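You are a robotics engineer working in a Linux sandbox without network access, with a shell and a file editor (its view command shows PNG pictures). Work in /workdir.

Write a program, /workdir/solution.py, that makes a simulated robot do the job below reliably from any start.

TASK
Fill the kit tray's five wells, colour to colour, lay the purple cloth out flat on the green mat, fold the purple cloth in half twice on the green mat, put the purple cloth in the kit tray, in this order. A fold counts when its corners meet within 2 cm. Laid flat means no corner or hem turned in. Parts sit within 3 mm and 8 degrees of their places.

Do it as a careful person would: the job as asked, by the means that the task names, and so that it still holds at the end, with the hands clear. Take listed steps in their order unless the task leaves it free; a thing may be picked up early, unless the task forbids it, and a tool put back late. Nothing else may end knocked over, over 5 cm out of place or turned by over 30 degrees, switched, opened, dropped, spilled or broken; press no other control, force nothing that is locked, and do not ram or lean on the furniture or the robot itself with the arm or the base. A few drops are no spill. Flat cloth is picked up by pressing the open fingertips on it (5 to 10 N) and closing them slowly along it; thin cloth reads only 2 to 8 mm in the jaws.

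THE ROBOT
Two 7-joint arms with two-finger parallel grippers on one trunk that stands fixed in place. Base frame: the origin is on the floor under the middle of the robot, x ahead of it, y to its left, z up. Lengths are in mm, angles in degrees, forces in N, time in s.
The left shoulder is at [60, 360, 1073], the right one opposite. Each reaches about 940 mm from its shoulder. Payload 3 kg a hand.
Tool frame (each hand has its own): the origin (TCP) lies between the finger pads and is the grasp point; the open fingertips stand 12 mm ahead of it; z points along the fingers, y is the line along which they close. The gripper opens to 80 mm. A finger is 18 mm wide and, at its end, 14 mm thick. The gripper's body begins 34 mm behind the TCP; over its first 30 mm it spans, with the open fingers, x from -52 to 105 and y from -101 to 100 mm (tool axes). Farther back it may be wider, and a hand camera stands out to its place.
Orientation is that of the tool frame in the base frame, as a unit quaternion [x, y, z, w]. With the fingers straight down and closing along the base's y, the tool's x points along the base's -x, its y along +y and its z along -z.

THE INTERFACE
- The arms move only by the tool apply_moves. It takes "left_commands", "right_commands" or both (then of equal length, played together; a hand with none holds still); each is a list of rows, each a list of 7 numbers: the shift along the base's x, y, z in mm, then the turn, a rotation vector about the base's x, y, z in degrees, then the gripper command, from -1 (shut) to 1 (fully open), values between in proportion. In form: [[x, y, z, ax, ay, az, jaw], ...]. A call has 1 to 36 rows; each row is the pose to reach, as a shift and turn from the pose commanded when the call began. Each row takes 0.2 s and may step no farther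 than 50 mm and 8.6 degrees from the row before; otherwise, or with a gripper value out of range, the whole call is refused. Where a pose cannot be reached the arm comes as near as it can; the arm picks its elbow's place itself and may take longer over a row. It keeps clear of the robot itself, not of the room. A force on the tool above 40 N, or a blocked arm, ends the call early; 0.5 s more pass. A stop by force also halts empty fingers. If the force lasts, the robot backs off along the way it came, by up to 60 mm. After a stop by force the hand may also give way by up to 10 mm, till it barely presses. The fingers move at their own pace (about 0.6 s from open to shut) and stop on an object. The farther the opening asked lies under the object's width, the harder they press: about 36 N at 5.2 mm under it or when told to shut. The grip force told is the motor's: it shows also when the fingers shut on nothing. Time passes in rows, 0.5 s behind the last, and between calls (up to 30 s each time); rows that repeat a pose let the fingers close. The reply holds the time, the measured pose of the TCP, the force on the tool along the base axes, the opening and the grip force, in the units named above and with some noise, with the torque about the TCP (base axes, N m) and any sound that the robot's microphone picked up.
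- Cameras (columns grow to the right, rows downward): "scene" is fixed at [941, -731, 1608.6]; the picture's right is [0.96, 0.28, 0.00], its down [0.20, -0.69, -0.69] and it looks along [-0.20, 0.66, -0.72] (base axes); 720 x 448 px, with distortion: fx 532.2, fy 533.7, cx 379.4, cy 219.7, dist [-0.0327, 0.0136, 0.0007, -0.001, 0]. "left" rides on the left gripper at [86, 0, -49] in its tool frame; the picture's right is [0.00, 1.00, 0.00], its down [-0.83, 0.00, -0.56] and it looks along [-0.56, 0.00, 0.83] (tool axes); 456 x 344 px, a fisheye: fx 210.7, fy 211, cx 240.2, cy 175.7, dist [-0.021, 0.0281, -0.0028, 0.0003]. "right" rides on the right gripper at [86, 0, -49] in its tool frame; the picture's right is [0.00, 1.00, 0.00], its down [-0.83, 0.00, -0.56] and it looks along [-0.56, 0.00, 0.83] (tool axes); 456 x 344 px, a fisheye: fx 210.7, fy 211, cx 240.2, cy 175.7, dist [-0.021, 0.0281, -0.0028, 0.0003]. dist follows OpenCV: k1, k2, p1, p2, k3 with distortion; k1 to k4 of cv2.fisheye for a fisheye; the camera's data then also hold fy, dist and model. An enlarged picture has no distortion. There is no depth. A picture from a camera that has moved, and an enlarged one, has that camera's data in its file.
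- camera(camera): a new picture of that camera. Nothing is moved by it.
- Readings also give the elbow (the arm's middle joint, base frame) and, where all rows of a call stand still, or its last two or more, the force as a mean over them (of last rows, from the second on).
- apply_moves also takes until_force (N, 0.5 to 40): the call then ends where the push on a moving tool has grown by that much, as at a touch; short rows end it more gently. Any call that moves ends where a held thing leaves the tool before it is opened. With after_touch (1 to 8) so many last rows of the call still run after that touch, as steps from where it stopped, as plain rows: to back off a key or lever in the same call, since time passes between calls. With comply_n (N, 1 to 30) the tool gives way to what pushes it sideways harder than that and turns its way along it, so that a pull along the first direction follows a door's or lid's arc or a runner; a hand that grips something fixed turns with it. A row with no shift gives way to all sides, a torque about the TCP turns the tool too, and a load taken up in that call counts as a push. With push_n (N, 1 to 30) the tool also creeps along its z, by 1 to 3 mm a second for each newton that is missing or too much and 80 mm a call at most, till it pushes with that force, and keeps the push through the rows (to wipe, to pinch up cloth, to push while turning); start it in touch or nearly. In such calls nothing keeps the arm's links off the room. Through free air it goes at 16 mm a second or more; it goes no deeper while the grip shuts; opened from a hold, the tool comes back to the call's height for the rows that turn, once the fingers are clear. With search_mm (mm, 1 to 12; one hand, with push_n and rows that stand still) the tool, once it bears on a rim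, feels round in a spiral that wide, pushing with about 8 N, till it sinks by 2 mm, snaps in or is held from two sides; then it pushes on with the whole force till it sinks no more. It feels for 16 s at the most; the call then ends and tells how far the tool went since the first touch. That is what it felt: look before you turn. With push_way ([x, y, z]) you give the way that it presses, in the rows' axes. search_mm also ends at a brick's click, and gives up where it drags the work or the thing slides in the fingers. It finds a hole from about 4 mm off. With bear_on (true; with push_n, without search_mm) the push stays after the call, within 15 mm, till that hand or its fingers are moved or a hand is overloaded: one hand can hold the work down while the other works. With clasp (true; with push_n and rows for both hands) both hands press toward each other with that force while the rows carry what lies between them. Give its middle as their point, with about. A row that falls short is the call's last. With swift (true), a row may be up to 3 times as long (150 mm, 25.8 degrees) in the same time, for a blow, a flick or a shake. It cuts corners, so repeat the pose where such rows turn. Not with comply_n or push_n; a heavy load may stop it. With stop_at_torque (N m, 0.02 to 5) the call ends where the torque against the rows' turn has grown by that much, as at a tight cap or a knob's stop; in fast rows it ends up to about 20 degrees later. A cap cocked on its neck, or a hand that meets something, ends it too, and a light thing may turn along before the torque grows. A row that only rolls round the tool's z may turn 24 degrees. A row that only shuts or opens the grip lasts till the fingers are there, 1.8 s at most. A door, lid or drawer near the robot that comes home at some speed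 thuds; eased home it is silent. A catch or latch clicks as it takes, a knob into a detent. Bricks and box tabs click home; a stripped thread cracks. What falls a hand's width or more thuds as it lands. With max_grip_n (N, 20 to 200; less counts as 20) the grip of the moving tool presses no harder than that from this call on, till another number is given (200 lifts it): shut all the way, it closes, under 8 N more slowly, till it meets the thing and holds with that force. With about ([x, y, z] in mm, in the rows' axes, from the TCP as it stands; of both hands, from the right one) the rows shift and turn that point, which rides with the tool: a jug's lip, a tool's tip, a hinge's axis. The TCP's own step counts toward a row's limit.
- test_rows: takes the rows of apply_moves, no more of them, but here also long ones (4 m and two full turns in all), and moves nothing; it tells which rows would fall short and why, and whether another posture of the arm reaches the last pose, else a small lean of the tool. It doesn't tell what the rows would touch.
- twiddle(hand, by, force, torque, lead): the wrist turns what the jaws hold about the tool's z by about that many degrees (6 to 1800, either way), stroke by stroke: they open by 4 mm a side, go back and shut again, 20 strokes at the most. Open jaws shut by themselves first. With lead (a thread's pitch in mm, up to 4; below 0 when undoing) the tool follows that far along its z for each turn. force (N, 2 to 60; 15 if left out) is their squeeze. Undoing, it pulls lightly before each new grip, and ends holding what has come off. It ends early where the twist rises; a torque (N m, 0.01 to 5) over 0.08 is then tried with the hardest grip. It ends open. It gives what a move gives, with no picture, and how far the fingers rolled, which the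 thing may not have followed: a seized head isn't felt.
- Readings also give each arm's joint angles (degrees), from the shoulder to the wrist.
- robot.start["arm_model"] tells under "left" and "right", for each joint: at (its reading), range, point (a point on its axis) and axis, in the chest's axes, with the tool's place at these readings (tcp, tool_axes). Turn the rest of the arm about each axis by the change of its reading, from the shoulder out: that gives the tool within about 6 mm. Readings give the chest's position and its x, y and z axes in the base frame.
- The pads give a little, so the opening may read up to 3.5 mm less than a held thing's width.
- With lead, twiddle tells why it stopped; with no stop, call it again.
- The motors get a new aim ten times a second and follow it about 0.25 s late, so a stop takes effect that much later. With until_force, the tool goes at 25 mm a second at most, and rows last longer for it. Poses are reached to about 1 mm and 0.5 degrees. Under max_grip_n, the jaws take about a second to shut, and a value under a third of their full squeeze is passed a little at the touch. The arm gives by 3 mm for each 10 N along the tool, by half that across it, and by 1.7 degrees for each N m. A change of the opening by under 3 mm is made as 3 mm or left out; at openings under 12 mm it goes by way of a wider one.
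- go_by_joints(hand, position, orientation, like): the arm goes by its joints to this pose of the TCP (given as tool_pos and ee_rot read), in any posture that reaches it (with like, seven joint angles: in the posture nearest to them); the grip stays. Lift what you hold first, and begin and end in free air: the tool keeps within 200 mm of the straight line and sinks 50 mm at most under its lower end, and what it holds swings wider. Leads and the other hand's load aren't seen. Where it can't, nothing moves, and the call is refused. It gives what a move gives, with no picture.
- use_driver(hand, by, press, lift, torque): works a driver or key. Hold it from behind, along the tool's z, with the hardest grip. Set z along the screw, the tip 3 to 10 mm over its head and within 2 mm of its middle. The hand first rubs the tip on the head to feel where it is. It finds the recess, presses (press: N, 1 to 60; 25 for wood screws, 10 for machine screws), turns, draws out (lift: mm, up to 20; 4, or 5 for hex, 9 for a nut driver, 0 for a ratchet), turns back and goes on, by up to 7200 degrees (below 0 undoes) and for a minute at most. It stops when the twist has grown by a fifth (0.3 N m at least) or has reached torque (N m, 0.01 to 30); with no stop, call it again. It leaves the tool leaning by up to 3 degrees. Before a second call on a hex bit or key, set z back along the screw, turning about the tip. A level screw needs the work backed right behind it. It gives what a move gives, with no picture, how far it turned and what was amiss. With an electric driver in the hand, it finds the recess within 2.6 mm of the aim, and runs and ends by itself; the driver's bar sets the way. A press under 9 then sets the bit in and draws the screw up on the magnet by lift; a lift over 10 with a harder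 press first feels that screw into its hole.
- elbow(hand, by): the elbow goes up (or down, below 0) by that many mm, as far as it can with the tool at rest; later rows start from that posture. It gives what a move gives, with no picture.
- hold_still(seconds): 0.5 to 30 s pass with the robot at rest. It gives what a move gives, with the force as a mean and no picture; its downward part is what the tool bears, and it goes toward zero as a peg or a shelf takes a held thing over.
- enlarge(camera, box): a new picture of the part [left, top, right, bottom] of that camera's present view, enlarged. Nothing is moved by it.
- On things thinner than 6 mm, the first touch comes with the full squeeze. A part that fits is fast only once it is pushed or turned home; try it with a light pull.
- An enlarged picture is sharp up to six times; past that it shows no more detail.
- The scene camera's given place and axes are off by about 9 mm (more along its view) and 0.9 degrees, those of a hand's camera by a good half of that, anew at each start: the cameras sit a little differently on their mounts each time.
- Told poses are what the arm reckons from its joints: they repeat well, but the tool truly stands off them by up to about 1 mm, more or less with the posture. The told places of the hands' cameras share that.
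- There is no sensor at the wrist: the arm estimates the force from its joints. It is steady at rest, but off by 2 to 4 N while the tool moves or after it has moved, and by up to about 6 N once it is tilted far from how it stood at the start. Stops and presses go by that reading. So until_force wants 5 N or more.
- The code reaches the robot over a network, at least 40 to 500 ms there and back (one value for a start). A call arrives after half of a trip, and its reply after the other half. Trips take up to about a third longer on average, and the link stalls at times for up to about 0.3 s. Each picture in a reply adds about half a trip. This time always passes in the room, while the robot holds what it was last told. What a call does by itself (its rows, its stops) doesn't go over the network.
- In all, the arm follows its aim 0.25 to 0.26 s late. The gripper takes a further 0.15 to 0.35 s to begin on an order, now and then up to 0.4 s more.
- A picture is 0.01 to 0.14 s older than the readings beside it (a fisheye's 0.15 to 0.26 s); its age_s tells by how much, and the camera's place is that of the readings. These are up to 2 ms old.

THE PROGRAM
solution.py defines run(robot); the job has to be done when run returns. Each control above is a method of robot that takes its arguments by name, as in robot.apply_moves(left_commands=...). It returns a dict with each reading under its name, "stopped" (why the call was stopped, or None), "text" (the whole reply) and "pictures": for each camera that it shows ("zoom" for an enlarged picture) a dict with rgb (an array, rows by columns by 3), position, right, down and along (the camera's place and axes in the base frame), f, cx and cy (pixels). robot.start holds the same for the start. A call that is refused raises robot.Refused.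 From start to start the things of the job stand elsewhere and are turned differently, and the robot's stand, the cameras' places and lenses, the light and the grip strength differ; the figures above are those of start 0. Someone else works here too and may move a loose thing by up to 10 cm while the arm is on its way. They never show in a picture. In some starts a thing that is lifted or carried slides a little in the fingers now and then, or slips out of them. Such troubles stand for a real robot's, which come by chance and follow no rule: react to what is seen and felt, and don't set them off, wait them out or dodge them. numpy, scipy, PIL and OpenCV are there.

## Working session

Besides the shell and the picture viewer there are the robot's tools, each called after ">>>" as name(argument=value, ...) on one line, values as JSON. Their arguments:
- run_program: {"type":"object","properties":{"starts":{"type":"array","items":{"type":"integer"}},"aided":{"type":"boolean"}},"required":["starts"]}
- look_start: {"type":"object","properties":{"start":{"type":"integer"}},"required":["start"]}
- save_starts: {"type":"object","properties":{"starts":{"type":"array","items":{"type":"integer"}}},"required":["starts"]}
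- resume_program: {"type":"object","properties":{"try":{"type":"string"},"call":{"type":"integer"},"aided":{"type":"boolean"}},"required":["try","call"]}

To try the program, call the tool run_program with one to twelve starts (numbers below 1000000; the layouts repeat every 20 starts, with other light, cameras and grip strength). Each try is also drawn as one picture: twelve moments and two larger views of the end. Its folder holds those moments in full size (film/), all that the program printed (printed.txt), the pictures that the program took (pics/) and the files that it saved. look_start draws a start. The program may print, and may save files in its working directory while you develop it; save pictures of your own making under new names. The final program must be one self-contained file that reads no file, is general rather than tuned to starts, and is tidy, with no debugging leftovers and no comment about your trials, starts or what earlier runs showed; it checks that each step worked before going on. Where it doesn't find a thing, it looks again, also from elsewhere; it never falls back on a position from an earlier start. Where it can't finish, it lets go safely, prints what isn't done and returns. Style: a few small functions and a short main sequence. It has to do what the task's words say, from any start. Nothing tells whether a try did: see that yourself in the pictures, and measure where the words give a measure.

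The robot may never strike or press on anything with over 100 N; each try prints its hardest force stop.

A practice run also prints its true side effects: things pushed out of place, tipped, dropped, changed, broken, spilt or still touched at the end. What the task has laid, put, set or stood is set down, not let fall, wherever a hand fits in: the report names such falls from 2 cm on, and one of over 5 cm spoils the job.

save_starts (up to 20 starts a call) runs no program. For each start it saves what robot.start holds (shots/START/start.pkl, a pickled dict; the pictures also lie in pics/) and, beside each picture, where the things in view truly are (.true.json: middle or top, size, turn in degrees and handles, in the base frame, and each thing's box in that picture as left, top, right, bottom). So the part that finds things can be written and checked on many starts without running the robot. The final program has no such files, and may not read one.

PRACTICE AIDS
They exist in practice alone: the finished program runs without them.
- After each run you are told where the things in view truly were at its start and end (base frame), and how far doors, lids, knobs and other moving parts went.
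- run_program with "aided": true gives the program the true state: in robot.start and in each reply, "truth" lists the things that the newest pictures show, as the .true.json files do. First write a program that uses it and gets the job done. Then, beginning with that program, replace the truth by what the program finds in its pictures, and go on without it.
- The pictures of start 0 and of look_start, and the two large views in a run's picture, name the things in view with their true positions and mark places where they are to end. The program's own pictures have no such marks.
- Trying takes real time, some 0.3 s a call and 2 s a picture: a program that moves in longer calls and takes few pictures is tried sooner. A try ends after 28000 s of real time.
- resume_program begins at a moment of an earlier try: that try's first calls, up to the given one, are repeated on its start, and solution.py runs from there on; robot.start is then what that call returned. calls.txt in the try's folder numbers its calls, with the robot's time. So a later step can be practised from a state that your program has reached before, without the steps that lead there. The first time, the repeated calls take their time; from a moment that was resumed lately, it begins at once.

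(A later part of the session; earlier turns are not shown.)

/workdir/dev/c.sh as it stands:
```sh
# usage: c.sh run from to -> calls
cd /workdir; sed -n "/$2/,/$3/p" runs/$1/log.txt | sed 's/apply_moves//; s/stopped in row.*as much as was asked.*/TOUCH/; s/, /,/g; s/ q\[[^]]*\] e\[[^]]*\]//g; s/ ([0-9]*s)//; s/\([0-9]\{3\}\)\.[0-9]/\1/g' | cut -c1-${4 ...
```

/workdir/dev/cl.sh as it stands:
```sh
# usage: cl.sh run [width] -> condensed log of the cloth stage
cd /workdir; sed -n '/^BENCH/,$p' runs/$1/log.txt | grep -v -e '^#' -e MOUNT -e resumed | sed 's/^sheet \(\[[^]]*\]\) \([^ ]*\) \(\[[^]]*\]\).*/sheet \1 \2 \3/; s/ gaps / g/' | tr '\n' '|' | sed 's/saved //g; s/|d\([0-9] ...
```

>>> run_program(starts=[1,2,4,0,13,15,17,19], aided=true)

```text
start 1: the program ran to its end; ended at 802 s after 318 calls; force stops 0; side effects: none; picture: runs/055_start1/film.png
truly, at the start (base frame, mm): air bulb middle [611.0, -280.0, 784.0], turned -108.0 degrees; pocket spray middle [611.0, -80.0, 790.0], turned -107.0 degrees; gel pot middle [584.0, -12.0, 763.0], turned -77.0 degrees; key brush middle [604.0, -225.0, 781.0], turned -92.0 degrees; lens pen middle [571.0, -161.0, 773.0], turned -89.0 degrees; purple cloth middle [796.0, -354.0, 760.0], its own corners [[742.0, -428.0, 742.0], [810.0, -381.0, 741.0], [921.0, -359.0, 741.0], [690.0, -273.0, 741.0]], 31% lying open; green mat top [885.0, 360.0, 740.0], turned -90.0 degrees; kit tray top [745.0, -110.0, 744.0], turned -90.0 degrees; portable drive middle [660.0, -510.0, 748.0], turned -86.0 degrees
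truly, at the end (base frame, mm): air bulb middle [871.0, -35.0, 788.0], turned -153.0 degrees; pocket spray middle [872.0, -82.0, 794.0], turned -100.0 degrees; gel pot middle [873.0, -125.0, 767.0], turned -35.0 degrees; key brush middle [872.0, -163.0, 785.0], turned -52.0 degrees; lens pen middle [871.0, -196.0, 777.0], turned -55.0 degrees; purple cloth middle [744.0, -112.0, 748.0], its own corners [[675.0, -184.0, 747.0], [675.0, -182.0, 752.0], [672.0, -181.0, 749.0], [673.0, -181.0, 748.0]], 27% lying open; green mat top [885.0, 360.0, 740.0], turned -90.0 degrees; kit tray top [745.0, -110.0, 744.0], turned -90.0 degrees; kit tray middle [776.0, -110.0, 753.0], turned -90.0 degrees; blue t-shirt middle [804.0, 554.0, 786.0], its own corners (two of the hem, then the upper outer ends) [[902.0, 510.0, 742.0], [870.0, 529.0, 741.0], [901.0, 593.0, 770.0], [900.0, 579.0, 744.0]], the middle of its top edge [745.0, 575.0, 819.0], 12% lying open; portable drive middle [660.0, -510.0, 748.0], turned -86.0 degrees; usb hub middle [800.0, -510.0, 749.0], turned -95.0 degrees
truly, parts that move: flat mailing box left front ear turns from 90 (shut) to 0 (open) degrees: -0 at the start, -0 to -0 on the way, -0 at the end; flat mailing box left side turns from 90 (shut) to 0 (open) degrees: 0 at the start, 0 to 0 on the way, 0 at the end; flat mailing box left back ear turns from 90 (shut) to 0 (open) degrees: 0 at the start, 0 to 0 on the way, 0 at the end; flat mailing box left lid wing turns from 90 (shut) to 0 (open) degrees: 0 at the start, 0 to 0 on the way, 0 at the end; flat mailing box wall top turns from 90 (shut) to 0 (open) degrees: -0 at the start, -0 to -0 on the way, -0 at the end

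start 2: the program ran to its end; ended at 841 s after 314 calls; force stops 0; side effects: none; picture: runs/055_start2/film.png
truly, at the start (base frame, mm): air bulb middle [630.0, -276.0, 784.0], turned -98.0 degrees; pocket spray middle [615.0, -91.0, 790.0], turned -91.0 degrees; gel pot middle [592.0, -15.0, 763.0], turned -98.0 degrees; key brush middle [597.0, -188.0, 781.0], turned -81.0 degrees; lens pen middle [597.0, -139.0, 773.0], turned -86.0 degrees; purple cloth middle [796.0, -354.0, 760.0], its own corners [[742.0, -428.0, 742.0], [810.0, -381.0, 741.0], [921.0, -359.0, 741.0], [690.0, -273.0, 741.0]], 31% lying open; green mat top [885.0, 360.0, 740.0], turned -90.0 degrees; kit tray top [745.0, -110.0, 744.0], turned -90.0 degrees; portable drive middle [660.0, -510.0, 748.0], turned -86.0 degrees; usb hub middle [800.0, -510.0, 749.0], turned -95.0 degrees; flat mailing box left front ear middle [643.0, -601.0, 741.0], turned to -0.0 degrees (shut 90.0, open 0.0)
truly, at the end (base frame, mm): air bulb middle [871.0, -35.0, 788.0], turned -125.0 degrees; pocket spray middle [872.0, -81.0, 794.0], turned 20.0 degrees; gel pot middle [871.0, -125.0, 767.0], turned -51.0 degrees; key brush middle [873.0, -164.0, 785.0], turned -45.0 degrees; lens pen middle [872.0, -196.0, 777.0], turned -7.0 degrees; purple cloth middle [743.0, -113.0, 748.0], its own corners [[674.0, -181.0, 745.0], [673.0, -183.0, 750.0], [666.0, -181.0, 747.0], [675.0, -182.0, 747.0]], 27% lying open; green mat top [885.0, 360.0, 740.0], turned -90.0 degrees; kit tray top [745.0, -110.0, 744.0], turned -90.0 degrees; kit tray middle [776.0, -110.0, 753.0], turned -90.0 degrees; blue t-shirt middle [804.0, 554.0, 786.0], its own corners (two of the hem, then the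 upper outer ends) [[902.0, 510.0, 742.0], [870.0, 529.0, 741.0], [901.0, 593.0, 770.0], [900.0, 579.0, 744.0]], the middle of its top edge [745.0, 575.0, 819.0], 12% lying open; portable drive middle [660.0, -510.0, 748.0], turned -86.0 degrees; usb hub middle [800.0, -510.0, 749.0], turned -95.0 degrees
truly, parts that move: flat mailing box left front ear turns from 90 (shut) to 0 (open) degrees: -0 at the start, -0 to -0 on the way, -0 at the end; flat mailing box left side turns from 90 (shut) to 0 (open) degrees: 0 at the start, 0 to 0 on the way, 0 at the end; flat mailing box left back ear turns from 90 (shut) to 0 (open) degrees: 0 at the start, 0 to 0 on the way, 0 at the end; flat mailing box left lid wing turns from 90 (shut) to 0 (open) degrees: 0 at the start, 0 to 0 on the way, 0 at the end

start 4: the program ran to its end; ended at 552 s after 272 calls; force stops 0; side effects: none; picture: runs/055_start4/film.png
truly, at the start (base frame, mm): air bulb middle [663.0, -319.0, 784.0], turned -71.0 degrees; pocket spray middle [563.0, -87.0, 790.0], turned -85.0 degrees; gel pot middle [585.0, -21.0, 763.0], turned -94.0 degrees; key brush middle [626.0, -258.0, 781.0], turned -90.0 degrees; lens pen middle [568.0, -185.0, 773.0], turned -84.0 degrees; purple cloth middle [796.0, -354.0, 760.0], its own corners [[742.0, -428.0, 742.0], [810.0, -380.0, 741.0], [921.0, -359.0, 741.0], [690.0, -272.0, 741.0]], 31% lying open; green mat top [885.0, 360.0, 740.0], turned -90.0 degrees; kit tray top [745.0, -110.0, 744.0], turned -90.0 degrees; portable drive middle [660.0, -510.0, 748.0], turned -86.0 degrees; flat mailing box left front ear middle [644.0, -601.0, 741.0], turned to -0.0 degrees (shut 90.0, open 0.0)
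truly, at the end (base frame, mm): air bulb middle [871.0, -35.0, 788.0], turned -113.0 degrees; pocket spray middle [871.0, -81.0, 794.0], turned -53.0 degrees; gel pot middle [872.0, -124.0, 767.0], turned -6.0 degrees; key brush middle [871.0, -163.0, 785.0], turned -47.0 degrees; lens pen middle [872.0, -195.0, 777.0], turned -72.0 degrees; purple cloth middle [624.0, 216.0, 734.0], its own corners [[525.0, 72.0, 682.0], [532.0, 362.0, 685.0], [766.0, 355.0, 745.0], [711.0, 127.0, 751.0]], 78% lying open; green mat top [885.0, 360.0, 740.0], turned -90.0 degrees; kit tray top [745.0, -110.0, 744.0], turned -90.0 degrees; portable drive middle [660.0, -510.0, 748.0], turned -86.0 degrees; flat mailing box left front ear middle [644.0, -601.0, 741.0], turned to -0.0 degrees (shut 90.0, open 0.0); usb hub middle [800.0, -510.0, 749.0], turned -95.0 degrees; flat mailing box left side middle [740.0, -601.0, 741.0], turned to 0.0 degrees (shut 90.0, open 0.0)
truly, parts that move: flat mailing box left front ear turns from 90 (shut) to 0 (open) degrees: -0 at the start, -0 to -0 on the way, -0 at the end; flat mailing box left side turns from 90 (shut) to 0 (open) degrees: 0 at the start, 0 to 0 on the way, 0 at the end; flat mailing box left back ear turns from 90 (shut) to 0 (open) degrees: 0 at the start, 0 to 0 on the way, 0 at the end; flat mailing box left lid wing turns from 90 (shut) to 0 (open) degrees: 0 at the start, 0 to 0 on the way, 0 at the end; flat mailing box inner wall turns from 90 (shut) to 0 (open) degrees: 0 at the start, 0 to 0 on the way, 0 at the end; flat mailing box wall top turns from 90 (shut) to 0 (open) degrees: -0 at the start, -0 to -0 on the way, -0 at the end; flat mailing box front wall turns from 90 (shut) to 0 (open) degrees: -0 at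 the start, -0 to -0 on the way, -0 at the end
the purple cloth's hem could not be gripped

start 0: the program ran to its end; ended at 82 s after 44 calls; force stops 0; side effects: none; picture: runs/055_start0/film.png
truly, at the start (base frame, mm): air bulb middle [661.0, -312.0, 784.0], turned -93.0 degrees; pocket spray middle [574.0, -82.0, 790.0], turned -85.0 degrees; gel pot middle [602.0, -9.0, 763.0], turned -107.0 degrees; key brush middle [567.0, -243.0, 781.0], turned -90.0 degrees; lens pen middle [606.0, -135.0, 773.0], turned -105.0 degrees; purple cloth middle [796.0, -354.0, 760.0], its own corners [[742.0, -428.0, 742.0], [810.0, -381.0, 741.0], [921.0, -359.0, 741.0], [690.0, -273.0, 741.0]], 31% lying open; green mat top [885.0, 360.0, 740.0], turned -90.0 degrees; kit tray top [745.0, -110.0, 744.0], turned -90.0 degrees; kit tray middle [776.0, -110.0, 753.0], turned -90.0 degrees; portable drive middle [660.0, -510.0, 748.0], turned -86.0 degrees
truly, at the end (base frame, mm): air bulb middle [661.0, -312.0, 784.0], turned -93.0 degrees; pocket spray middle [574.0, -82.0, 790.0], turned -85.0 degrees; gel pot middle [588.0, 32.0, 758.0], turned -147.0 degrees; key brush middle [567.0, -243.0, 781.0], turned -90.0 degrees; lens pen middle [606.0, -135.0, 773.0], turned -105.0 degrees; purple cloth middle [796.0, -354.0, 760.0], its own corners [[742.0, -428.0, 742.0], [810.0, -381.0, 741.0], [921.0, -359.0, 741.0], [690.0, -273.0, 741.0]], 31% lying open; green mat top [885.0, 360.0, 740.0], turned -90.0 degrees; kit tray top [745.0, -110.0, 744.0], turned -90.0 degrees; kit tray middle [776.0, -110.0, 753.0], turned -90.0 degrees; blue t-shirt middle [804.0, 554.0, 786.0], its own corners (two of the hem, then the upper outer ends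) [[902.0, 510.0, 742.0], [870.0, 529.0, 741.0], [901.0, 593.0, 770.0], [900.0, 579.0, 744.0]], the middle of its top edge [745.0, 575.0, 819.0], 12% lying open
truly, parts that move: flat mailing box left front ear turns from 90 (shut) to 0 (open) degrees: -0 at the start, -0 to -0 on the way, -0 at the end; flat mailing box left side turns from 90 (shut) to 0 (open) degrees: 0 at the start, 0 to 0 on the way, 0 at the end; flat mailing box left back ear turns from 90 (shut) to 0 (open) degrees: 0 at the start, 0 to 0 on the way, 0 at the end; flat mailing box left lid wing turns from 90 (shut) to 0 (open) degrees: 0 at the start, 0 to 0 on the way, 0 at the end
green lies

start 13: the program ran to its end; ended at 130 s after 67 calls; force stops 0; side effects: none; picture: runs/055_start13/film.png
truly, at the start (base frame, mm): air bulb middle [583.0, -305.0, 784.0], turned -77.0 degrees; pocket spray middle [588.0, -94.0, 790.0], turned -74.0 degrees; gel pot middle [602.0, -28.0, 763.0], turned -67.0 degrees; key brush middle [654.0, -276.0, 781.0], turned -64.0 degrees; lens pen middle [580.0, -195.0, 773.0], turned -111.0 degrees; purple cloth middle [796.0, -354.0, 760.0], its own corners [[742.0, -428.0, 742.0], [810.0, -380.0, 741.0], [921.0, -359.0, 741.0], [690.0, -272.0, 741.0]], 31% lying open; green mat top [885.0, 360.0, 740.0], turned -90.0 degrees; kit tray top [745.0, -110.0, 744.0], turned -90.0 degrees; portable drive middle [660.0, -510.0, 748.0], turned -86.0 degrees; flat mailing box left front ear middle [644.0, -601.0, 741.0], turned to -0.0 degrees (shut 90.0, open 0.0); kit tray middle [776.0, -110.0, 753.0], turned -90.0 degrees
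truly, at the end (base frame, mm): air bulb middle [684.0, -328.0, 757.0], turned -110.0 degrees; pocket spray middle [588.0, -94.0, 790.0], turned -74.0 degrees; gel pot middle [873.0, -124.0, 767.0], turned 13.0 degrees; key brush middle [654.0, -276.0, 781.0], turned -64.0 degrees; lens pen middle [580.0, -195.0, 773.0], turned -111.0 degrees; purple cloth middle [796.0, -354.0, 760.0], its own corners [[742.0, -428.0, 742.0], [810.0, -380.0, 741.0], [921.0, -359.0, 741.0], [690.0, -272.0, 741.0]], 31% lying open; green mat top [885.0, 360.0, 740.0], turned -90.0 degrees; kit tray top [745.0, -110.0, 744.0], turned -90.0 degrees; kit tray middle [776.0, -110.0, 753.0], turned -90.0 degrees; blue t-shirt middle [804.0, 554.0, 786.0], its own corners (two of the hem, then the upper outer ends) [[902.0, 511.0, 742.0], [870.0, 530.0, 741.0], [900.0, 594.0, 770.0], [900.0, 579.0, 744.0]], the middle of its top edge [745.0, 576.0, 819.0], 12% lying open
truly, parts that move: flat mailing box left front ear turns from 90 (shut) to 0 (open) degrees: -0 at the start, -0 to -0 on the way, -0 at the end; flat mailing box left side turns from 90 (shut) to 0 (open) degrees: 0 at the start, 0 to 0 on the way, 0 at the end; flat mailing box left back ear turns from 90 (shut) to 0 (open) degrees: 0 at the start, 0 to 0 on the way, 0 at the end; flat mailing box left lid wing turns from 90 (shut) to 0 (open) degrees: 0 at the start, 0 to 0 on the way, 0 at the end; flat mailing box wall top turns from 90 (shut) to 0 (open) degrees: -0 at the start, -0 to -0 on the way, -0 at the end; flat mailing box inner wall turns from 90 (shut) to 0 (open) degrees: 0 at the start, 0 to 0 on the way, 0 at the end
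orange lies

start 15: the program ran to its end; ended at 492 s after 237 calls; force stops 0; side effects: none; picture: runs/055_start15/film.png
truly, at the start (base frame, mm): air bulb middle [613.0, -312.0, 784.0], turned -124.0 degrees; pocket spray middle [578.0, -88.0, 790.0], turned -73.0 degrees; gel pot middle [597.0, -16.0, 763.0], turned -96.0 degrees; key brush middle [614.0, -216.0, 781.0], turned -77.0 degrees; lens pen middle [589.0, -158.0, 773.0], turned -70.0 degrees; purple cloth middle [796.0, -354.0, 760.0], its own corners [[742.0, -428.0, 742.0], [810.0, -380.0, 741.0], [921.0, -359.0, 741.0], [690.0, -272.0, 741.0]], 31% lying open; green mat top [885.0, 360.0, 740.0], turned -90.0 degrees; kit tray top [745.0, -110.0, 744.0], turned -90.0 degrees; portable drive middle [660.0, -510.0, 748.0], turned -86.0 degrees; flat mailing box left front ear middle [644.0, -601.0, 741.0], turned to -0.0 degrees (shut 90.0, open 0.0); usb hub middle [800.0, -510.0, 749.0], turned -95.0 degrees; flat mailing box left side middle [740.0, -601.0, 741.0], turned to 0.0 degrees (shut 90.0, open 0.0)
truly, at the end (base frame, mm): air bulb middle [871.0, -35.0, 788.0], turned -127.0 degrees; pocket spray middle [871.0, -82.0, 794.0], turned -57.0 degrees; gel pot middle [871.0, -125.0, 767.0], turned -17.0 degrees; key brush middle [871.0, -163.0, 785.0], turned -39.0 degrees; lens pen middle [871.0, -196.0, 777.0], turned -24.0 degrees; purple cloth middle [707.0, 191.0, 742.0], its own corners [[574.0, 138.0, 744.0], [542.0, 302.0, 741.0], [827.0, 338.0, 746.0], [836.0, 168.0, 744.0]], 77% lying open; green mat top [885.0, 360.0, 740.0], turned -90.0 degrees; kit tray top [745.0, -110.0, 744.0], turned -90.0 degrees; portable drive middle [660.0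, -510.0, 748.0], turned -86.0 degrees; flat mailing box left front ear middle [644.0, -601.0, 741.0], turned to -0.0 degrees (shut 90.0, open 0.0); usb hub middle [800.0, -510.0, 749.0], turned -95.0 degrees; flat mailing box left side middle [740.0, -601.0, 741.0], turned to 0.0 degrees (shut 90.0, open 0.0); blue t-shirt middle [804.0, 554.0, 786.0], its own corners (two of the hem, then the upper outer ends) [[902.0, 511.0, 742.0], [870.0, 530.0, 741.0], [900.0, 594.0, 770.0], [900.0, 579.0, 744.0]], the middle of its top edge [745.0, 576.0, 819.0], 12% lying open
truly, parts that move: flat mailing box left front ear turns from 90 (shut) to 0 (open) degrees: -0 at the start, -0 to -0 on the way, -0 at the end; flat mailing box left side turns from 90 (shut) to 0 (open) degrees: 0 at the start, 0 to 0 on the way, 0 at the end; flat mailing box left back ear turns from 90 (shut) to 0 (open) degrees: 0 at the start, 0 to 0 on the way, 0 at the end; flat mailing box left lid wing turns from 90 (shut) to 0 (open) degrees: 0 at the start, 0 to 0 on the way, 0 at the end; flat mailing box wall top turns from 90 (shut) to 0 (open) degrees: -0 at the start, -0 to -0 on the way, -0 at the end
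the purple cloth does not lie flat

start 17: the program ran to its end; ended at 536 s after 231 calls; force stops 0; side effects: none; picture: runs/055_start17/film.png
truly, at the start (base frame, mm): air bulb middle [652.0, -265.0, 784.0], turned -72.0 degrees; pocket spray middle [598.0, -90.0, 790.0], turned -69.0 degrees; gel pot middle [579.0, -15.0, 763.0], turned -92.0 degrees; key brush middle [589.0, -228.0, 781.0], turned -127.0 degrees; lens pen middle [622.0, -146.0, 773.0], turned -94.0 degrees; purple cloth middle [796.0, -354.0, 760.0], its own corners [[742.0, -428.0, 742.0], [810.0, -380.0, 741.0], [921.0, -359.0, 741.0], [690.0, -272.0, 741.0]], 31% lying open; green mat top [885.0, 360.0, 740.0], turned -90.0 degrees; kit tray top [745.0, -110.0, 744.0], turned -90.0 degrees; portable drive middle [660.0, -510.0, 748.0], turned -86.0 degrees; flat mailing box left front ear middle [644.0, -601.0, 741.0], turned to -0.0 degrees (shut 90.0, open 0.0); usb hub middle [800.0, -510.0, 749.0], turned -95.0 degrees
truly, at the end (base frame, mm): air bulb middle [871.0, -35.0, 788.0], turned -69.0 degrees; pocket spray middle [871.0, -81.0, 794.0], turned -82.0 degrees; gel pot middle [872.0, -124.0, 767.0], turned -39.0 degrees; key brush middle [871.0, -163.0, 785.0], turned -87.0 degrees; lens pen middle [872.0, -195.0, 777.0], turned -149.0 degrees; purple cloth middle [719.0, 227.0, 742.0], its own corners [[845.0, 103.0, 741.0], [558.0, 98.0, 741.0], [600.0, 382.0, 746.0], [824.0, 356.0, 756.0]], 87% lying open; green mat top [885.0, 360.0, 740.0], turned -90.0 degrees; kit tray top [745.0, -110.0, 744.0], turned -90.0 degrees; portable drive middle [660.0, -510.0, 748.0], turned -86.0 degrees; flat mailing box left front ear middle [644.0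, -601.0, 741.0], turned to -0.0 degrees (shut 90.0, open 0.0); usb hub middle [800.0, -510.0, 749.0], turned -95.0 degrees; flat mailing box left side middle [740.0, -601.0, 741.0], turned to 0.0 degrees (shut 90.0, open 0.0); blue t-shirt middle [804.0, 554.0, 786.0], its own corners (two of the hem, then the upper outer ends) [[902.0, 511.0, 742.0], [870.0, 530.0, 741.0], [900.0, 594.0, 770.0], [900.0, 579.0, 744.0]], the middle of its top edge [745.0, 576.0, 819.0], 12% lying open
truly, parts that move: flat mailing box left front ear turns from 90 (shut) to 0 (open) degrees: -0 at the start, -0 to -0 on the way, -0 at the end; flat mailing box left side turns from 90 (shut) to 0 (open) degrees: 0 at the start, 0 to 0 on the way, 0 at the end; flat mailing box left back ear turns from 90 (shut) to 0 (open) degrees: 0 at the start, 0 to 0 on the way, 0 at the end; flat mailing box left lid wing turns from 90 (shut) to 0 (open) degrees: 0 at the start, 0 to 0 on the way, 0 at the end
the purple cloth does not lie flat

start 19: the program ran to its end; ended at 508 s after 248 calls; force stops 0; side effects: none; picture: runs/055_start19/film.png
truly, at the start (base frame, mm): air bulb middle [591.0, -311.0, 784.0], turned -89.0 degrees; pocket spray middle [568.0, -89.0, 790.0], turned -96.0 degrees; gel pot middle [580.0, -29.0, 763.0], turned -102.0 degrees; key brush middle [663.0, -248.0, 781.0], turned -66.0 degrees; lens pen middle [574.0, -150.0, 773.0], turned -55.0 degrees; purple cloth middle [796.0, -354.0, 760.0], its own corners [[742.0, -428.0, 742.0], [810.0, -381.0, 741.0], [921.0, -359.0, 741.0], [690.0, -273.0, 741.0]], 31% lying open; green mat top [885.0, 360.0, 740.0], turned -90.0 degrees; kit tray top [745.0, -110.0, 744.0], turned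 -90.0 degrees; portable drive middle [660.0, -510.0, 748.0], turned -86.0 degrees
truly, at the end (base frame, mm): air bulb middle [872.0, -35.0, 788.0], turned -87.0 degrees; pocket spray middle [872.0, -83.0, 794.0], turned -47.0 degrees; gel pot middle [872.0, -125.0, 767.0], turned -14.0 degrees; key brush middle [872.0, -163.0, 785.0], turned -23.0 degrees; lens pen middle [872.0, -194.0, 777.0], turned -41.0 degrees; purple cloth middle [716.0, 193.0, 742.0], its own corners [[664.0, 94.0, 743.0], [557.0, 323.0, 741.0], [852.0, 332.0, 745.0], [856.0, 134.0, 745.0]], 81% lying open; green mat top [885.0, 360.0, 740.0], turned -90.0 degrees; kit tray top [745.0, -110.0, 744.0], turned -90.0 degrees; portable drive middle [660.0, -510.0, 748.0], turned -86.0 degrees; flat mailing box left front ear middle [643.0, -601.0, 741.0], turned to -0.0 degrees (shut 90.0, open 0.0); usb hub middle [800.0, -510.0, 749.0], turned -95.0 degrees; flat mailing box left side middle [740.0, -601.0, 741.0], turned to 0.0 degrees (shut 90.0, open 0.0); blue t-shirt middle [804.0, 554.0, 786.0], its own corners (two of the hem, then the upper outer ends) [[902.0, 510.0, 742.0], [870.0, 529.0, 741.0], [901.0, 593.0, 770.0], [900.0, 579.0, 744.0]], the middle of its top edge [745.0, 575.0, 819.0], 12% lying open
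truly, parts that move: flat mailing box left front ear turns from 90 (shut) to 0 (open) degrees: -0 at the start, -0 to -0 on the way, -0 at the end; flat mailing box left side turns from 90 (shut) to 0 (open) degrees: 0 at the start, 0 to 0 on the way, 0 at the end; flat mailing box left back ear turns from 90 (shut) to 0 (open) degrees: 0 at the start, 0 to 0 on the way, 0 at the end; flat mailing box left lid wing turns from 90 (shut) to 0 (open) degrees: 0 at the start, 0 to 0 on the way, 0 at the end; flat mailing box wall top turns from 90 (shut) to 0 (open) degrees: -0 at the start, -0 to -0 on the way, -0 at the end; flat mailing box inner wall turns from 90 (shut) to 0 (open) degrees: 0 at the start, 0 to 0 on the way, 0 at the end
the purple cloth does not lie flat
```

```bash
cd /workdir; for s in 1 2 4 15 17 19; do echo "=== $s"; sh dev/cl.sh 055_start$s 300 | grep -v -e '^d[0-9]*|sheet [^|]*$' | tail -n +4; done | sed 's/stopped in row[^|]*/STOP/g'; for s in 0 13; do echo "== $s"; tail -n 32 runs/055_start$s/log.txt | grep -v -e saved -e found | sed 's/apply_moves//; s/, /,/g; s/ q\[[^]]*\] e\[[^]]*\]//g; s/ ([0-9]*s)//' | cut -c1-200; done
```

```text
=== 1
d019|sheet [730 208] 2.37 [258 281]|flat? 15.3 [4.08 13.4 15.2 1.18] [0 13.4 0 0.] 0.87|TRUTH [[605,65,741],[594,351,741],[801,338,741],[841,122,749]] 758 0.85 g[286,219,242,207,336,336]
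d022|sheet [632 211] 0.21 [258 280]|d025_hang|TRUTH [[485,67,1018],[480,358,1020],[476,359,780],[521,84,782]] 1047 0.11 g[291,278,239,240,376,365]|drag None
d026|sheet [573 209] 0.92 [290 286]|flat? 4.83 [0 1.96 2.15 0.] [0 0 0 0.] 0.6|TRUTH [[694,68,746],[693,360,748],[521,356,669],[538,70,675]] 752 0.67 g[292,286,171,189,344,336]
d027|sheet [724 210] -0.59 [259 289]|flat? 2.76 [2.89 1 4.09 3.63] [0 0 0 0.] 0.9|TRUTH [[827,64,742],[832,359,749],[594,359,743],[590,69,741]] 752 0.9 g[295,290,237,238,375,377]
d028|sheet [638 211] 0.05 [259 289]|d031_hang|TRUTH [[496,66,755],[499,361,753],[482,358,1050],[488,69,1052]] 1052 0.09 g[295,289,297,297,415,418]|drag None
d032|sheet [579 215] -1.6 [290 289]|flat? 3.97 [0 1.06 0.74 0.] [0 0 0 0.] 0.63|TRUTH [[534,76,637],[528,373,652],[732,360,743],[722,65,743]] 747 0.7 g[297,295,216,223,362,375]
d033|sheet [709 208] -0.11 [292 291]|flat? 1.7 [2.31 0.46 1.13 2.66] [0 0 0 0.] 1.02|TRUTH [[560,63,741],[560,359,741],[858,360,743],[857,61,743]] 745 0.99 g[296,299,297,298,420,420]
d034|sheet [650 212] -0.17 [292 291]|laid left [606 350] [504 358] [518 339] [101 -8.49]|laid right [621 57.2] [504 66.7] [522 85.7] [117 -9.68]|kept True
d039|sheet [684 205] 2.3 [143 296]|folded [3.49 4.99] [5.01 11.1] [2.39 2.15 1.83 2.5] 3.98|TRUTH [[634,60,743],[607,351,748],[605,352,741],[617,55,741]] 758 0.51 g[292,297,17,7,293,296]
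d041|sheet [653 175] -0.77 [296 144]|laid left [597 233] [506 249] [519 236] [90.5 -16.1]|laid right [607 92.9] [504 105] [522 118] [103 -12.5]|kept True
d046|sheet [667 166] 5.35 [151 148]|folded [9.3 4.47] [11.0 11.3] [1.96 0.32 1.19 1.14] 3.72|TRUTH [[612,88,743],[601,89,747],[600,88,745],[607,91,744]] 759 0.27 g[11,7,5,2,12,7]
d047|sheet [580 177] -0.37 [151 148]|d049_shut
d050|sheet [745 -108] 0.15 [154 153]|stowed [-107 -77.4] [47.4 80.7]|TRUTH [[675,-184,747],[675,-182,752],[672,-181,749],[673,-181,748]] 762 0.27 g[5,1,3,4,4,4]|

=== 2
d019|sheet [729 212] 2.24 [258 282]|flat? 16.5 [4.54 13.3 13.8 0.9] [0 13.3 0 0.] 0.87|TRUTH [[605,67,741],[594,353,741],[804,340,741],[839,123,748]] 757 0.85 g[286,219,240,210,337,336]
d022|sheet [634 212] 0.0 [258 280]|d025_hang|TRUTH [[487,71,1041],[484,356,1036],[469,356,774],[505,73,777]] 1054 0.12 g[285,285,264,262,390,384]|drag None
d026|sheet [569 213] 0.31 [290 285]|flat? 4.88 [0 3.96 5.31 0.] [0 0 0 0.] 0.59|TRUTH [[705,67,744],[709,359,752],[521,359,668],[540,71,672]] 762 0.67 g[292,288,180,205,353,343]
d027|sheet [724 213] -0.39 [262 289]|flat? 2.6 [3.18 1.39 3.47 2.17] [0 0 0 0.] 0.91|TRUTH [[836,64,743],[843,360,752],[594,361,743],[591,69,741]] 765 0.91 g[296,292,245,249,383,385]
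d028|sheet [638 215] -0.65 [262 289]|d031_hang|TRUTH [[493,71,758],[493,364,764],[482,362,1050],[489,71,1047]] 1050 0.08 g[293,291,289,286,412,407]|drag None
d032|sheet [576 220] -0.86 [290 289]|flat? 1.66 [0 0.71 1.03 0.] [0 0 0 0.] 0.62|TRUTH [[538,76,641],[530,369,656],[727,367,744],[721,71,744]] 748 0.69 g[293,296,210,215,361,364]
d033|sheet [710 213] 0.06 [293 292]|flat? 1.63 [1.42 0.29 1.73 5.57] [0 0 0 0.] 1.02|TRUTH [[561,64,741],[564,359,741],[858,363,741],[858,65,744]] 748 1.0 g[295,298,297,294,421,415]
d034|sheet [651 214] 0.92 [293 291]|laid left [613 359] [502 358] [519 339] [111 0.67]|laid right [616 65.2] [507 66.3] [523 85.3] [108 -1.18]|kept True
d039|sheet [684 212] 0.6 [144 295]|folded [3.55 3.55] [5.05 11.8] [1.63 2.28 1.17 2.55] 4.2|TRUTH [[616,65,750],[619,356,743],[611,361,741],[612,64,741]] 756 0.52 g[291,297,9,9,296,292]
d041|sheet [654 179] -0.68 [295 145]|laid left [597 243] [507 253] [519 240] [89.9 -10.1]|laid right [606 99.9] [505 109] [523 122] [100 -9.63]|kept True
d046|sheet [664 173] 3.82 [152 149]|folded [10.3 5.08] [11.7 10.7] [3.55 0.5 1.37 0.88] 3.55|TRUTH [[607,99,741],[598,96,746],[592,97,741],[607,97,743]] 760 0.26 g[10,15,2,7,15,9]
d047|sheet [581 178] -0.25 [152 149]|d049_shut
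d050|sheet [744 -110] -1.1 [156 154]|stowed [-112 -80.] [46.7 78.6]|TRUTH [[674,-181,745],[673,-183,750],[666,-181,747],[675,-182,747]] 763 0.27 g[5,9,2,7,8,3]|

=== 4
d019|sheet [728 213] 2.61 [258 281]|flat? 22.4 [4.46 14.2 39.2 1.39] [0 14.2 39.2 0.] 0.84|TRUTH [[605,65,741],[591,351,741],[759,312,741],[837,125,746]] 759 0.84 g[286,202,239,172,291,334]
d023|sheet [638 213] -0.31 [258 278]|d025_shut
d029|sheet [634 216] -0.14 [258 282]|d031_shut
d035|sheet [634 215] -0.41 [258 283]|d037_shut
d038|sheet [634 215] -0.38 [258 283]|TROUBLE the purple cloth's hem could not be gripped|

=== 15
d019|sheet [728 211] 2.34 [258 281]|flat? 15.7 [4.56 13.5 14.3 1.35] [0 13.5 0 0.] 0.87|TRUTH [[604,68,741],[593,353,741],[803,340,741],[839,123,747]] 758 0.85 g[285,220,241,210,337,336]
d020|corners [(np.float64(2.3),[607,69],46),(np.float64(2.4),[840,349],-131),(np.float64(3.3),[596,348],-44)]|d021_edge|TRUTH [[543,2,741],[513,287,702],[743,326,741],[766,102,751]] 759 0.87 g[289,225,244,236,380,317]|d023_hang|TRUTH [[463,283,907],[491,283,1156],[450,245,942],[557,310,801]] 1183 0.
d024|sheet [632 211] 41.7 [276 283]|flat? 8.53 [4.36 13.2 5.13 0.] [0 13.2 0 0.] 0.81|TRUTH [[628,15,741],[807,214,768],[640,411,742],[534,218,641]] 768 0.84 g[269,242,245,259,396,301]
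d025|sheet [708 204] 6.19 [287 283]|flat? 4.02 [9.27 17.6 4.86 0.51] [0 17.6 0 0.] 0.96|TRUTH [[589,48,741],[848,102,769],[837,364,742],[547,335,741]] 769 0.95 g[266,291,290,263,401,381]
d026|corners [(np.float64(1.5),[590,50],53),(np.float64(2.9),[833,357],-129),(np.float64(3.4),[549,330],-39)]|d027_edge|TRUTH [[545,5,741],[804,83,769],[775,338,742],[521,287,699]] 769 0.93 g[271,262,286,258,404,355]|d028_shut
d029|corners [(np.float64(2.1),[772,332],-126),(np.float64(2.2),[547,5],59),(np.float64(5.3),[532,296],-45)]|d030_edge|TRUTH [[524,0,742],[779,84,769],[746,338,742],[532,281,672]] 769 0.88 g[269,232,289,257,404,330]|d032_hang|TRUTH [[477,283,895],[546,286,826],[417,307,979],[492,318,1139]] 1188 0.16
d033|sheet [645 227] 35.6 [282 223]|flat? 6.66 [3.28 5.48 14.3 0.] [0 0 0 0.] 0.67|TRUTH [[565,107,744],[539,232,684],[681,400,746],[775,262,744]] 761 0.71 g[141,166,261,228,315,245]
d034|sheet [701 204] 7.24 [291 223]|flat? 5.05 [8.1 0.77 6.94 1.46] [0 0 0 0.] 0.77|TRUTH [[574,138,744],[542,302,741],[827,338,746],[836,168,744]] 760 0.77 g[167,170,263,287,322,323]|TROUBLE the purple cloth does not lie flat|

=== 17
d019|sheet [730 217] 1.73 [258 280]|flat? 20.0 [4.62 14.3 37.3 1.75] [0 14.3 37.3 0.] 0.83|TRUTH [[605,69,741],[591,356,741],[762,325,741],[840,129,746]] 757 0.81 g[287,211,242,173,300,336]
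d020|corners [(np.float64(2.9),[599,355],-44),(np.float64(2.9),[608,77],45),(np.float64(5.8),[816,354],-125)]|d021_edge|TRUTH [[540,10,741],[513,297,705],[747,330,741],[766,107,749]] 758 0.87 g[290,223,246,239,381,319]|d023_hang|TRUTH [[478,294,899],[493,309,1163],[449,281,938],[550,292,792]] 1182 0
d024|sheet [640 226] 40.9 [280 253]|flat? 5.13 [3.7 0.75 9.84 0.] [0 0 0 0.] 0.74|TRUTH [[601,58,747],[809,250,749],[650,410,745],[530,216,652]] 752 0.79 g[283,246,197,225,355,297]
d025|sheet [690 201] 16.7 [283 251]|flat? 6.19 [6.87 0.45 5.46 0.] [0 0 0 0.] 0.84|TRUTH [[589,62,746],[851,146,752],[781,366,745],[505,274,732]] 754 0.86 g[275,291,228,230,359,369]
d026|sheet [691 201] 16.6 [284 251]|flat? 10.8 [7.58 0.92 6.14 0.] [0 0 0 0.] 0.84|TRUTH [[589,62,746],[851,146,752],[782,365,745],[505,274,733]] 754 0.86 g[275,291,228,229,359,369]
d027|sheet [716 213] 2.72 [287 255]|flat? 3.54 [8.93 0.95 3.94 0.84] [0 0 0 0.] 0.87|TRUTH [[583,101,746],[862,126,752],[850,350,744],[555,332,742]] 754 0.87 g[280,295,232,224,365,369]
d028|corners [(np.float64(2.5),[852,344],225),(np.float64(2.7),[588,78],50),(np.float64(4.1),[562,331],-39),(np.float64(4.5),[868,93],139)]|d029_edge|TRUTH [[520,71,746],[803,102,752],[781,325,745],[517,300,707]] 754 0.84 g[284,267,232,224,364,350]|d031_hang|TRUTH [[429,322,924],[564,249,814],[424,3
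d032|sheet [641 226] -45.6 [253 282]|flat? 10.3 [0 15.7 2.9 2.57] [0 15.7 0 0.] 0.74|TRUTH [[661,50,741],[531,226,653],[650,415,746],[810,252,755]] 766 0.79 g[235,228,251,241,365,298]
d033|sheet [710 225] -9.04 [258 281]|flat? 5.46 [1.64 19.7 0.57 4.] [0 19.7 0 0.] 0.86|TRUTH [[845,103,741],[558,98,741],[600,382,746],[824,356,756]] 766 0.87 g[287,225,254,287,371,370]|TROUBLE the purple cloth does not lie flat|

=== 19
d019|sheet [727 211] 3.21 [258 282]|flat? 15.6 [4.11 13.5 16.1 1.84] [0 13.5 0 0.] 0.87|TRUTH [[603,64,741],[587,351,741],[794,338,741],[836,124,748]] 758 0.85 g[287,218,240,207,334,337]
d020|corners [(np.float64(2.3),[607,66],47),(np.float64(3.1),[590,346],-41),(np.float64(4.1),[836,349],-132)]|d021_edge|TRUTH [[537,1,741],[515,287,701],[739,320,741],[762,98,750]] 758 0.86 g[289,223,245,229,377,314]|d023_hang|TRUTH [[477,288,906],[498,300,1164],[429,281,943],[546,265,798]] 1187 0.1
d024|sheet [637 226] 39.9 [280 256]|flat? 7.01 [3.03 0.64 12.1 0.] [0 0 0 0.] 0.75|TRUTH [[594,61,745],[815,246,747],[651,411,742],[534,221,652]] 750 0.78 g[288,240,194,232,354,297]
d025|sheet [684 191] 21.0 [282 252]|flat? 9.06 [5.99 2.03 6.12 0.] [0 0 0 0.] 0.84|TRUTH [[591,51,745],[855,141,747],[766,360,742],[506,254,718]] 753 0.86 g[278,281,221,236,355,367]
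d026|sheet [712 204] 4.5 [288 257]|flat? 3.2 [8.9 1.12 5.23 1.18] [0 0 0 0.] 0.88|TRUTH [[581,91,745],[865,118,747],[846,340,742],[552,323,741]] 753 0.87 g[285,294,233,222,363,374]
d027|corners [(np.float64(1.7),[587,64],52),(np.float64(2.5),[873,90],144),(np.float64(2.7),[845,339],-132),(np.float64(2.7),[557,320],-41)]|d028_edge|TRUTH [[537,61,745],[821,110,748],[777,335,742],[516,286,705]] 749 0.85 g[288,268,229,229,364,354]|d029_shut
d030|corners [(np.float64(2.1),[545,32],59),(np.float64(2.3),[776,333],-124),(np.float64(2.5),[831,83],147),(np.float64(5.2),[533,295],-45)]|d031_edge|TRUTH [[513,57,741],[795,112,747],[750,336,742],[534,281,677]] 749 0.8 g[287,232,233,228,366,318]|d033_hang|TRUTH [[404,277,931],[560,292,846],[421,2
d034|sheet [653 236] 35.3 [286 239]|flat? 8.11 [30.2 1.31 12.7 0.] [30.2 0 0 0.] 0.73|TRUTH [[670,114,743],[527,243,674],[688,412,746],[807,257,743]] 768 0.75 g[204,195,198,244,298,288]
d035|sheet [691 200] 15.6 [287 239]|flat? 8.0 [37.8 2.78 3.73 0.] [37.8 0 0 0.] 0.79|TRUTH [[670,83,743],[514,275,734],[793,354,745],[846,158,745]] 767 0.8 g[247,203,191,290,297,352]
d036|sheet [712 206] 1.87 [291 242]|flat? 9.14 [40.2 0.68 2.15 4.09] [40.2 0 0 0.] 0.82|TRUTH [[664,94,743],[557,323,741],[852,332,745],[856,134,745]] 768 0.81 g[252,198,196,295,303,353]|TROUBLE the purple cloth does not lie flat|

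== 0
#17 t=34.1   r:[794.6,-134.1,951.9] F[3.0,1.3,1.2] w80.0 g0.1  
#19 t=37.6   r:[817.3,-192.0,907.0] F[1.6,-0.4,0.0] w80.0 g0.0  
#21 t=40.7   r:[788.2,-136.5,893.0] F[1.2,-0.9,0.1] w80.0 g0.2  
#23 t=44.0   r:[791.2,-84.8,875.6] F[-0.5,0.7,2.3] w80.0 g0.0  
calib right [  -0.47    2.67   -8.62   -0.86   -0.05   -0.14  739.7   775.96 -110.54    0.36] 0.4 4
#25 t=47.7   r:[721.8,-133.3,943.1] F[1.7,-1.0,-1.3] w80.0 g0.0  
#27 t=51.4   r:[667.2,-333.5,934.6] F[1.8,-0.2,0.9] w80.0 g0.0  
plan green [ 598.03   -8.01  779.68  -66.8    36.   -180.     52.2 ] 11.72 [ 871.8  -123.95  783.7    16.21   36.   -180.     45.2 ]
#30 t=57.0   r:[611.2,-40.0,889.4] F[-0.4,0.3,3.0] w80.0 g0.1  
refit green [ 2.1  -0.33  0.34] [ 0. -0.  1.] 0.95
#32 t=59.0   r:[601.1,-8.2,804.9] F[-1.0,0.1,3.6] w52.2 g0.0  
#33 t=60.6   r:[600.2,-8.4,779.6] F[-2.1,0.0,3.5] w52.2 g0.1  
#34 t=62.6  {'max_grip_n': 25} r:[600.1,-8.3,779.0] F[-1.7,0.3,3.4] w35.6 g21.7  
rise 80
#35 t=64.1   r:[615.2,-17.5,858.8] F[-2.3,0.2,2.4] w19.0 g0.1 stopped in row 5 (right hand): the held thing left the tool; the commanded pose is now the {'stopped in row 5 (righ': 'the held thing left
#36 t=66.3   r:[807.2,-124.7,826.1] F[-0.4,1.6,2.5] w0.0 g13.8  
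#37 t=67.7   r:[807.0,-124.4,825.9] F[-0.5,1.8,2.9] w8.0 g0.1  
#38 t=69.5   r:[792.3,-97.9,909.5] F[-1.3,0.6,2.3] w8.0 g0.1  
#39 t=73.5   r:[721.5,-133.7,942.5] F[0.8,-0.3,-0.2] w8.0 g0.0  
#41 t=77.0   r:[666.8,-333.1,934.7] F[0.8,1.0,0.1] w8.0 g0.0  
#43 t=81.7   r:[641.7,22.0,940.6] F[1.3,-0.2,0.0] w8.0 g0.0  
== 13
#40 t=79.1   r:[872.8,-123.6,819.7] F[-1.1,-0.6,-1.8] w35.3 g23.5  
#41 t=82.3  {'until_force': 7} r:[874.0,-123.0,785.2] F[2.3,-0.3,-1.0] w35.7 g23.9 stopped in row 11 (right hand): the force on the tool changed by as much as was asked; the {'stopped in row 11 (rig':
depth 16.76
#42 t=84.0   r:[874.0,-123.1,785.2] F[2.2,-0.3,-1.5] w44.4 g0.1  
#43 t=86.3   r:[844.2,-132.2,910.5] F[3.0,-1.1,-3.7] w44.4 g0.1  
#44 t=88.5   r:[721.5,-133.9,944.3] F[1.0,-1.6,0.1] w44.4 g0.1  
#46 t=92.1   r:[665.6,-333.4,935.2] F[-0.8,0.4,-1.5] w44.4 g0.0  
#48 t=97.0   r:[641.2,21.1,941.2] F[1.6,-2.3,-0.3] w44.4 g0.1  
#50 t=101.0   r:[589.0,-203.8,912.7] F[2.1,0.6,-1.0] w44.4 g0.0  
plan orange [ 582.97 -306.13  786.99    5.87   40.   -180.     54.09] 20.78 [ 872.    -35.59  790.96   11.77   40.   -180.     47.09]
#53 t=104.4   r:[617.8,-302.8,891.7] F[1.2,1.9,0.3] w79.4 g0.0  
refit orange [1.09 0.08 0.42] [-0.  0.  1.] 0.98
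#55 t=106.6   r:[584.0,-305.4,812.0] F[-0.4,-0.5,-1.7] w55.6 g0.1  
#56 t=108.3   r:[583.7,-306.3,786.5] F[-1.7,0.4,-1.6] w55.6 g0.1  
#57 t=110.5  {'max_grip_n': 25} r:[583.5,-306.4,786.5] F[-2.7,0.8,-1.4] w39.2 g24.6  
rise 110
#58 t=112.2   r:[589.7,-299.9,895.6] F[-2.6,-1.5,-1.6] w23.4 g0.4 stopped in row 6 (right hand): the held thing left the tool; the commanded pose is now the {'stopped in row 6 (righ': 'the held thing 
#59 t=115.1   r:[806.7,-34.8,832.4] F[1.5,0.0,-0.8] w0.0 g24.4  
#60 t=116.7   r:[806.8,-35.1,832.6] F[1.5,0.0,-0.8] w10.1 g0.1  
#61 t=118.6   r:[777.4,-38.5,911.7] F[0.6,2.4,-0.9] w10.1 g0.0  
#62 t=121.2   r:[720.3,-133.2,943.7] F[0.4,1.9,1.4] w10.1 g0.1  
#64 t=124.6   r:[666.0,-333.8,935.7] F[0.0,0.4,-2.3] w10.1 g0.0  
#66 t=129.7   r:[641.4,20.8,941.5] F[-0.2,-1.7,0.0] w10.1 g0.0  
```

```bash
cd /workdir && ls runs/055_start0/pics | tail -8 | tr '\n' ' '; ls runs/055_start13/pics | tail -8 | tr '\n' ' '; grep found runs/055_start0/log.txt | tail -5;  grep found runs/055_start13/log.txt | tail -4; python3 - <<'EOF'
import cv2, glob, numpy as np
ims=[]
for r in (0,13):
    fs=sorted(glob.glob(f'/workdir/runs/055_start{r}/pics/*zoom*.png'))[-3:]
    for f in fs:
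        im=cv2.imread(f); k=600/im.shape[1]; im=cv2.resize(im,None,fx=k,fy=k,interpolation=cv2.INTER_AREA); c=np.zeros((450,600,3),np.uint8); c[:min(450,im.shape[0])]=im[:450]; ims.append(c)
cv2.imwrite('/workdir/dev/s.png',np.vstack([np.hstack(ims[:3]),np.hstack(ims[3:])]))
EOF
```

```text
039_zoom.json 039_zoom.png 051_zoom.json 051_zoom.png 053_zoom.json 053_zoom.png 056_zoom.json 056_zoom.png 069_zoom.json 069_zoom.png 080_zoom.json 080_zoom.png 083_zoom.json 083_zoom.png 086_zoom.json 086_zoom.png found green [595.74  14.23 757.95] [-0.52  0.86  0.  ] [0.8  0.95]
found orange [ 661.15 -312.42  739.76] [-0. -0.  1.] [0.92 0.95]
found blue [570.28 -82.19 739.81] [-0. -0.  1.] [0.8  0.91]
found red [ 604.86 -138.88  739.69] [0. 0. 1.] [0.49 0.67]
found yellow [ 566.99 -244.78  739.75] [-0. -0.  1.] [0.71 0.89]
found orange [ 645.53 -319.76  762.  ] [ 0.98 -0.22 -0.  ] [0.85 0.93]
found blue [587.61 -93.92 741.03] [0. 0. 1.] [0.88 0.9 ]
found yellow [ 652.53 -275.59  740.97] [-0.  0.  1.] [0.77 0.78]
found red [ 578.51 -198.25  740.94] [0. 0. 1.] [0.55 0.75]
```

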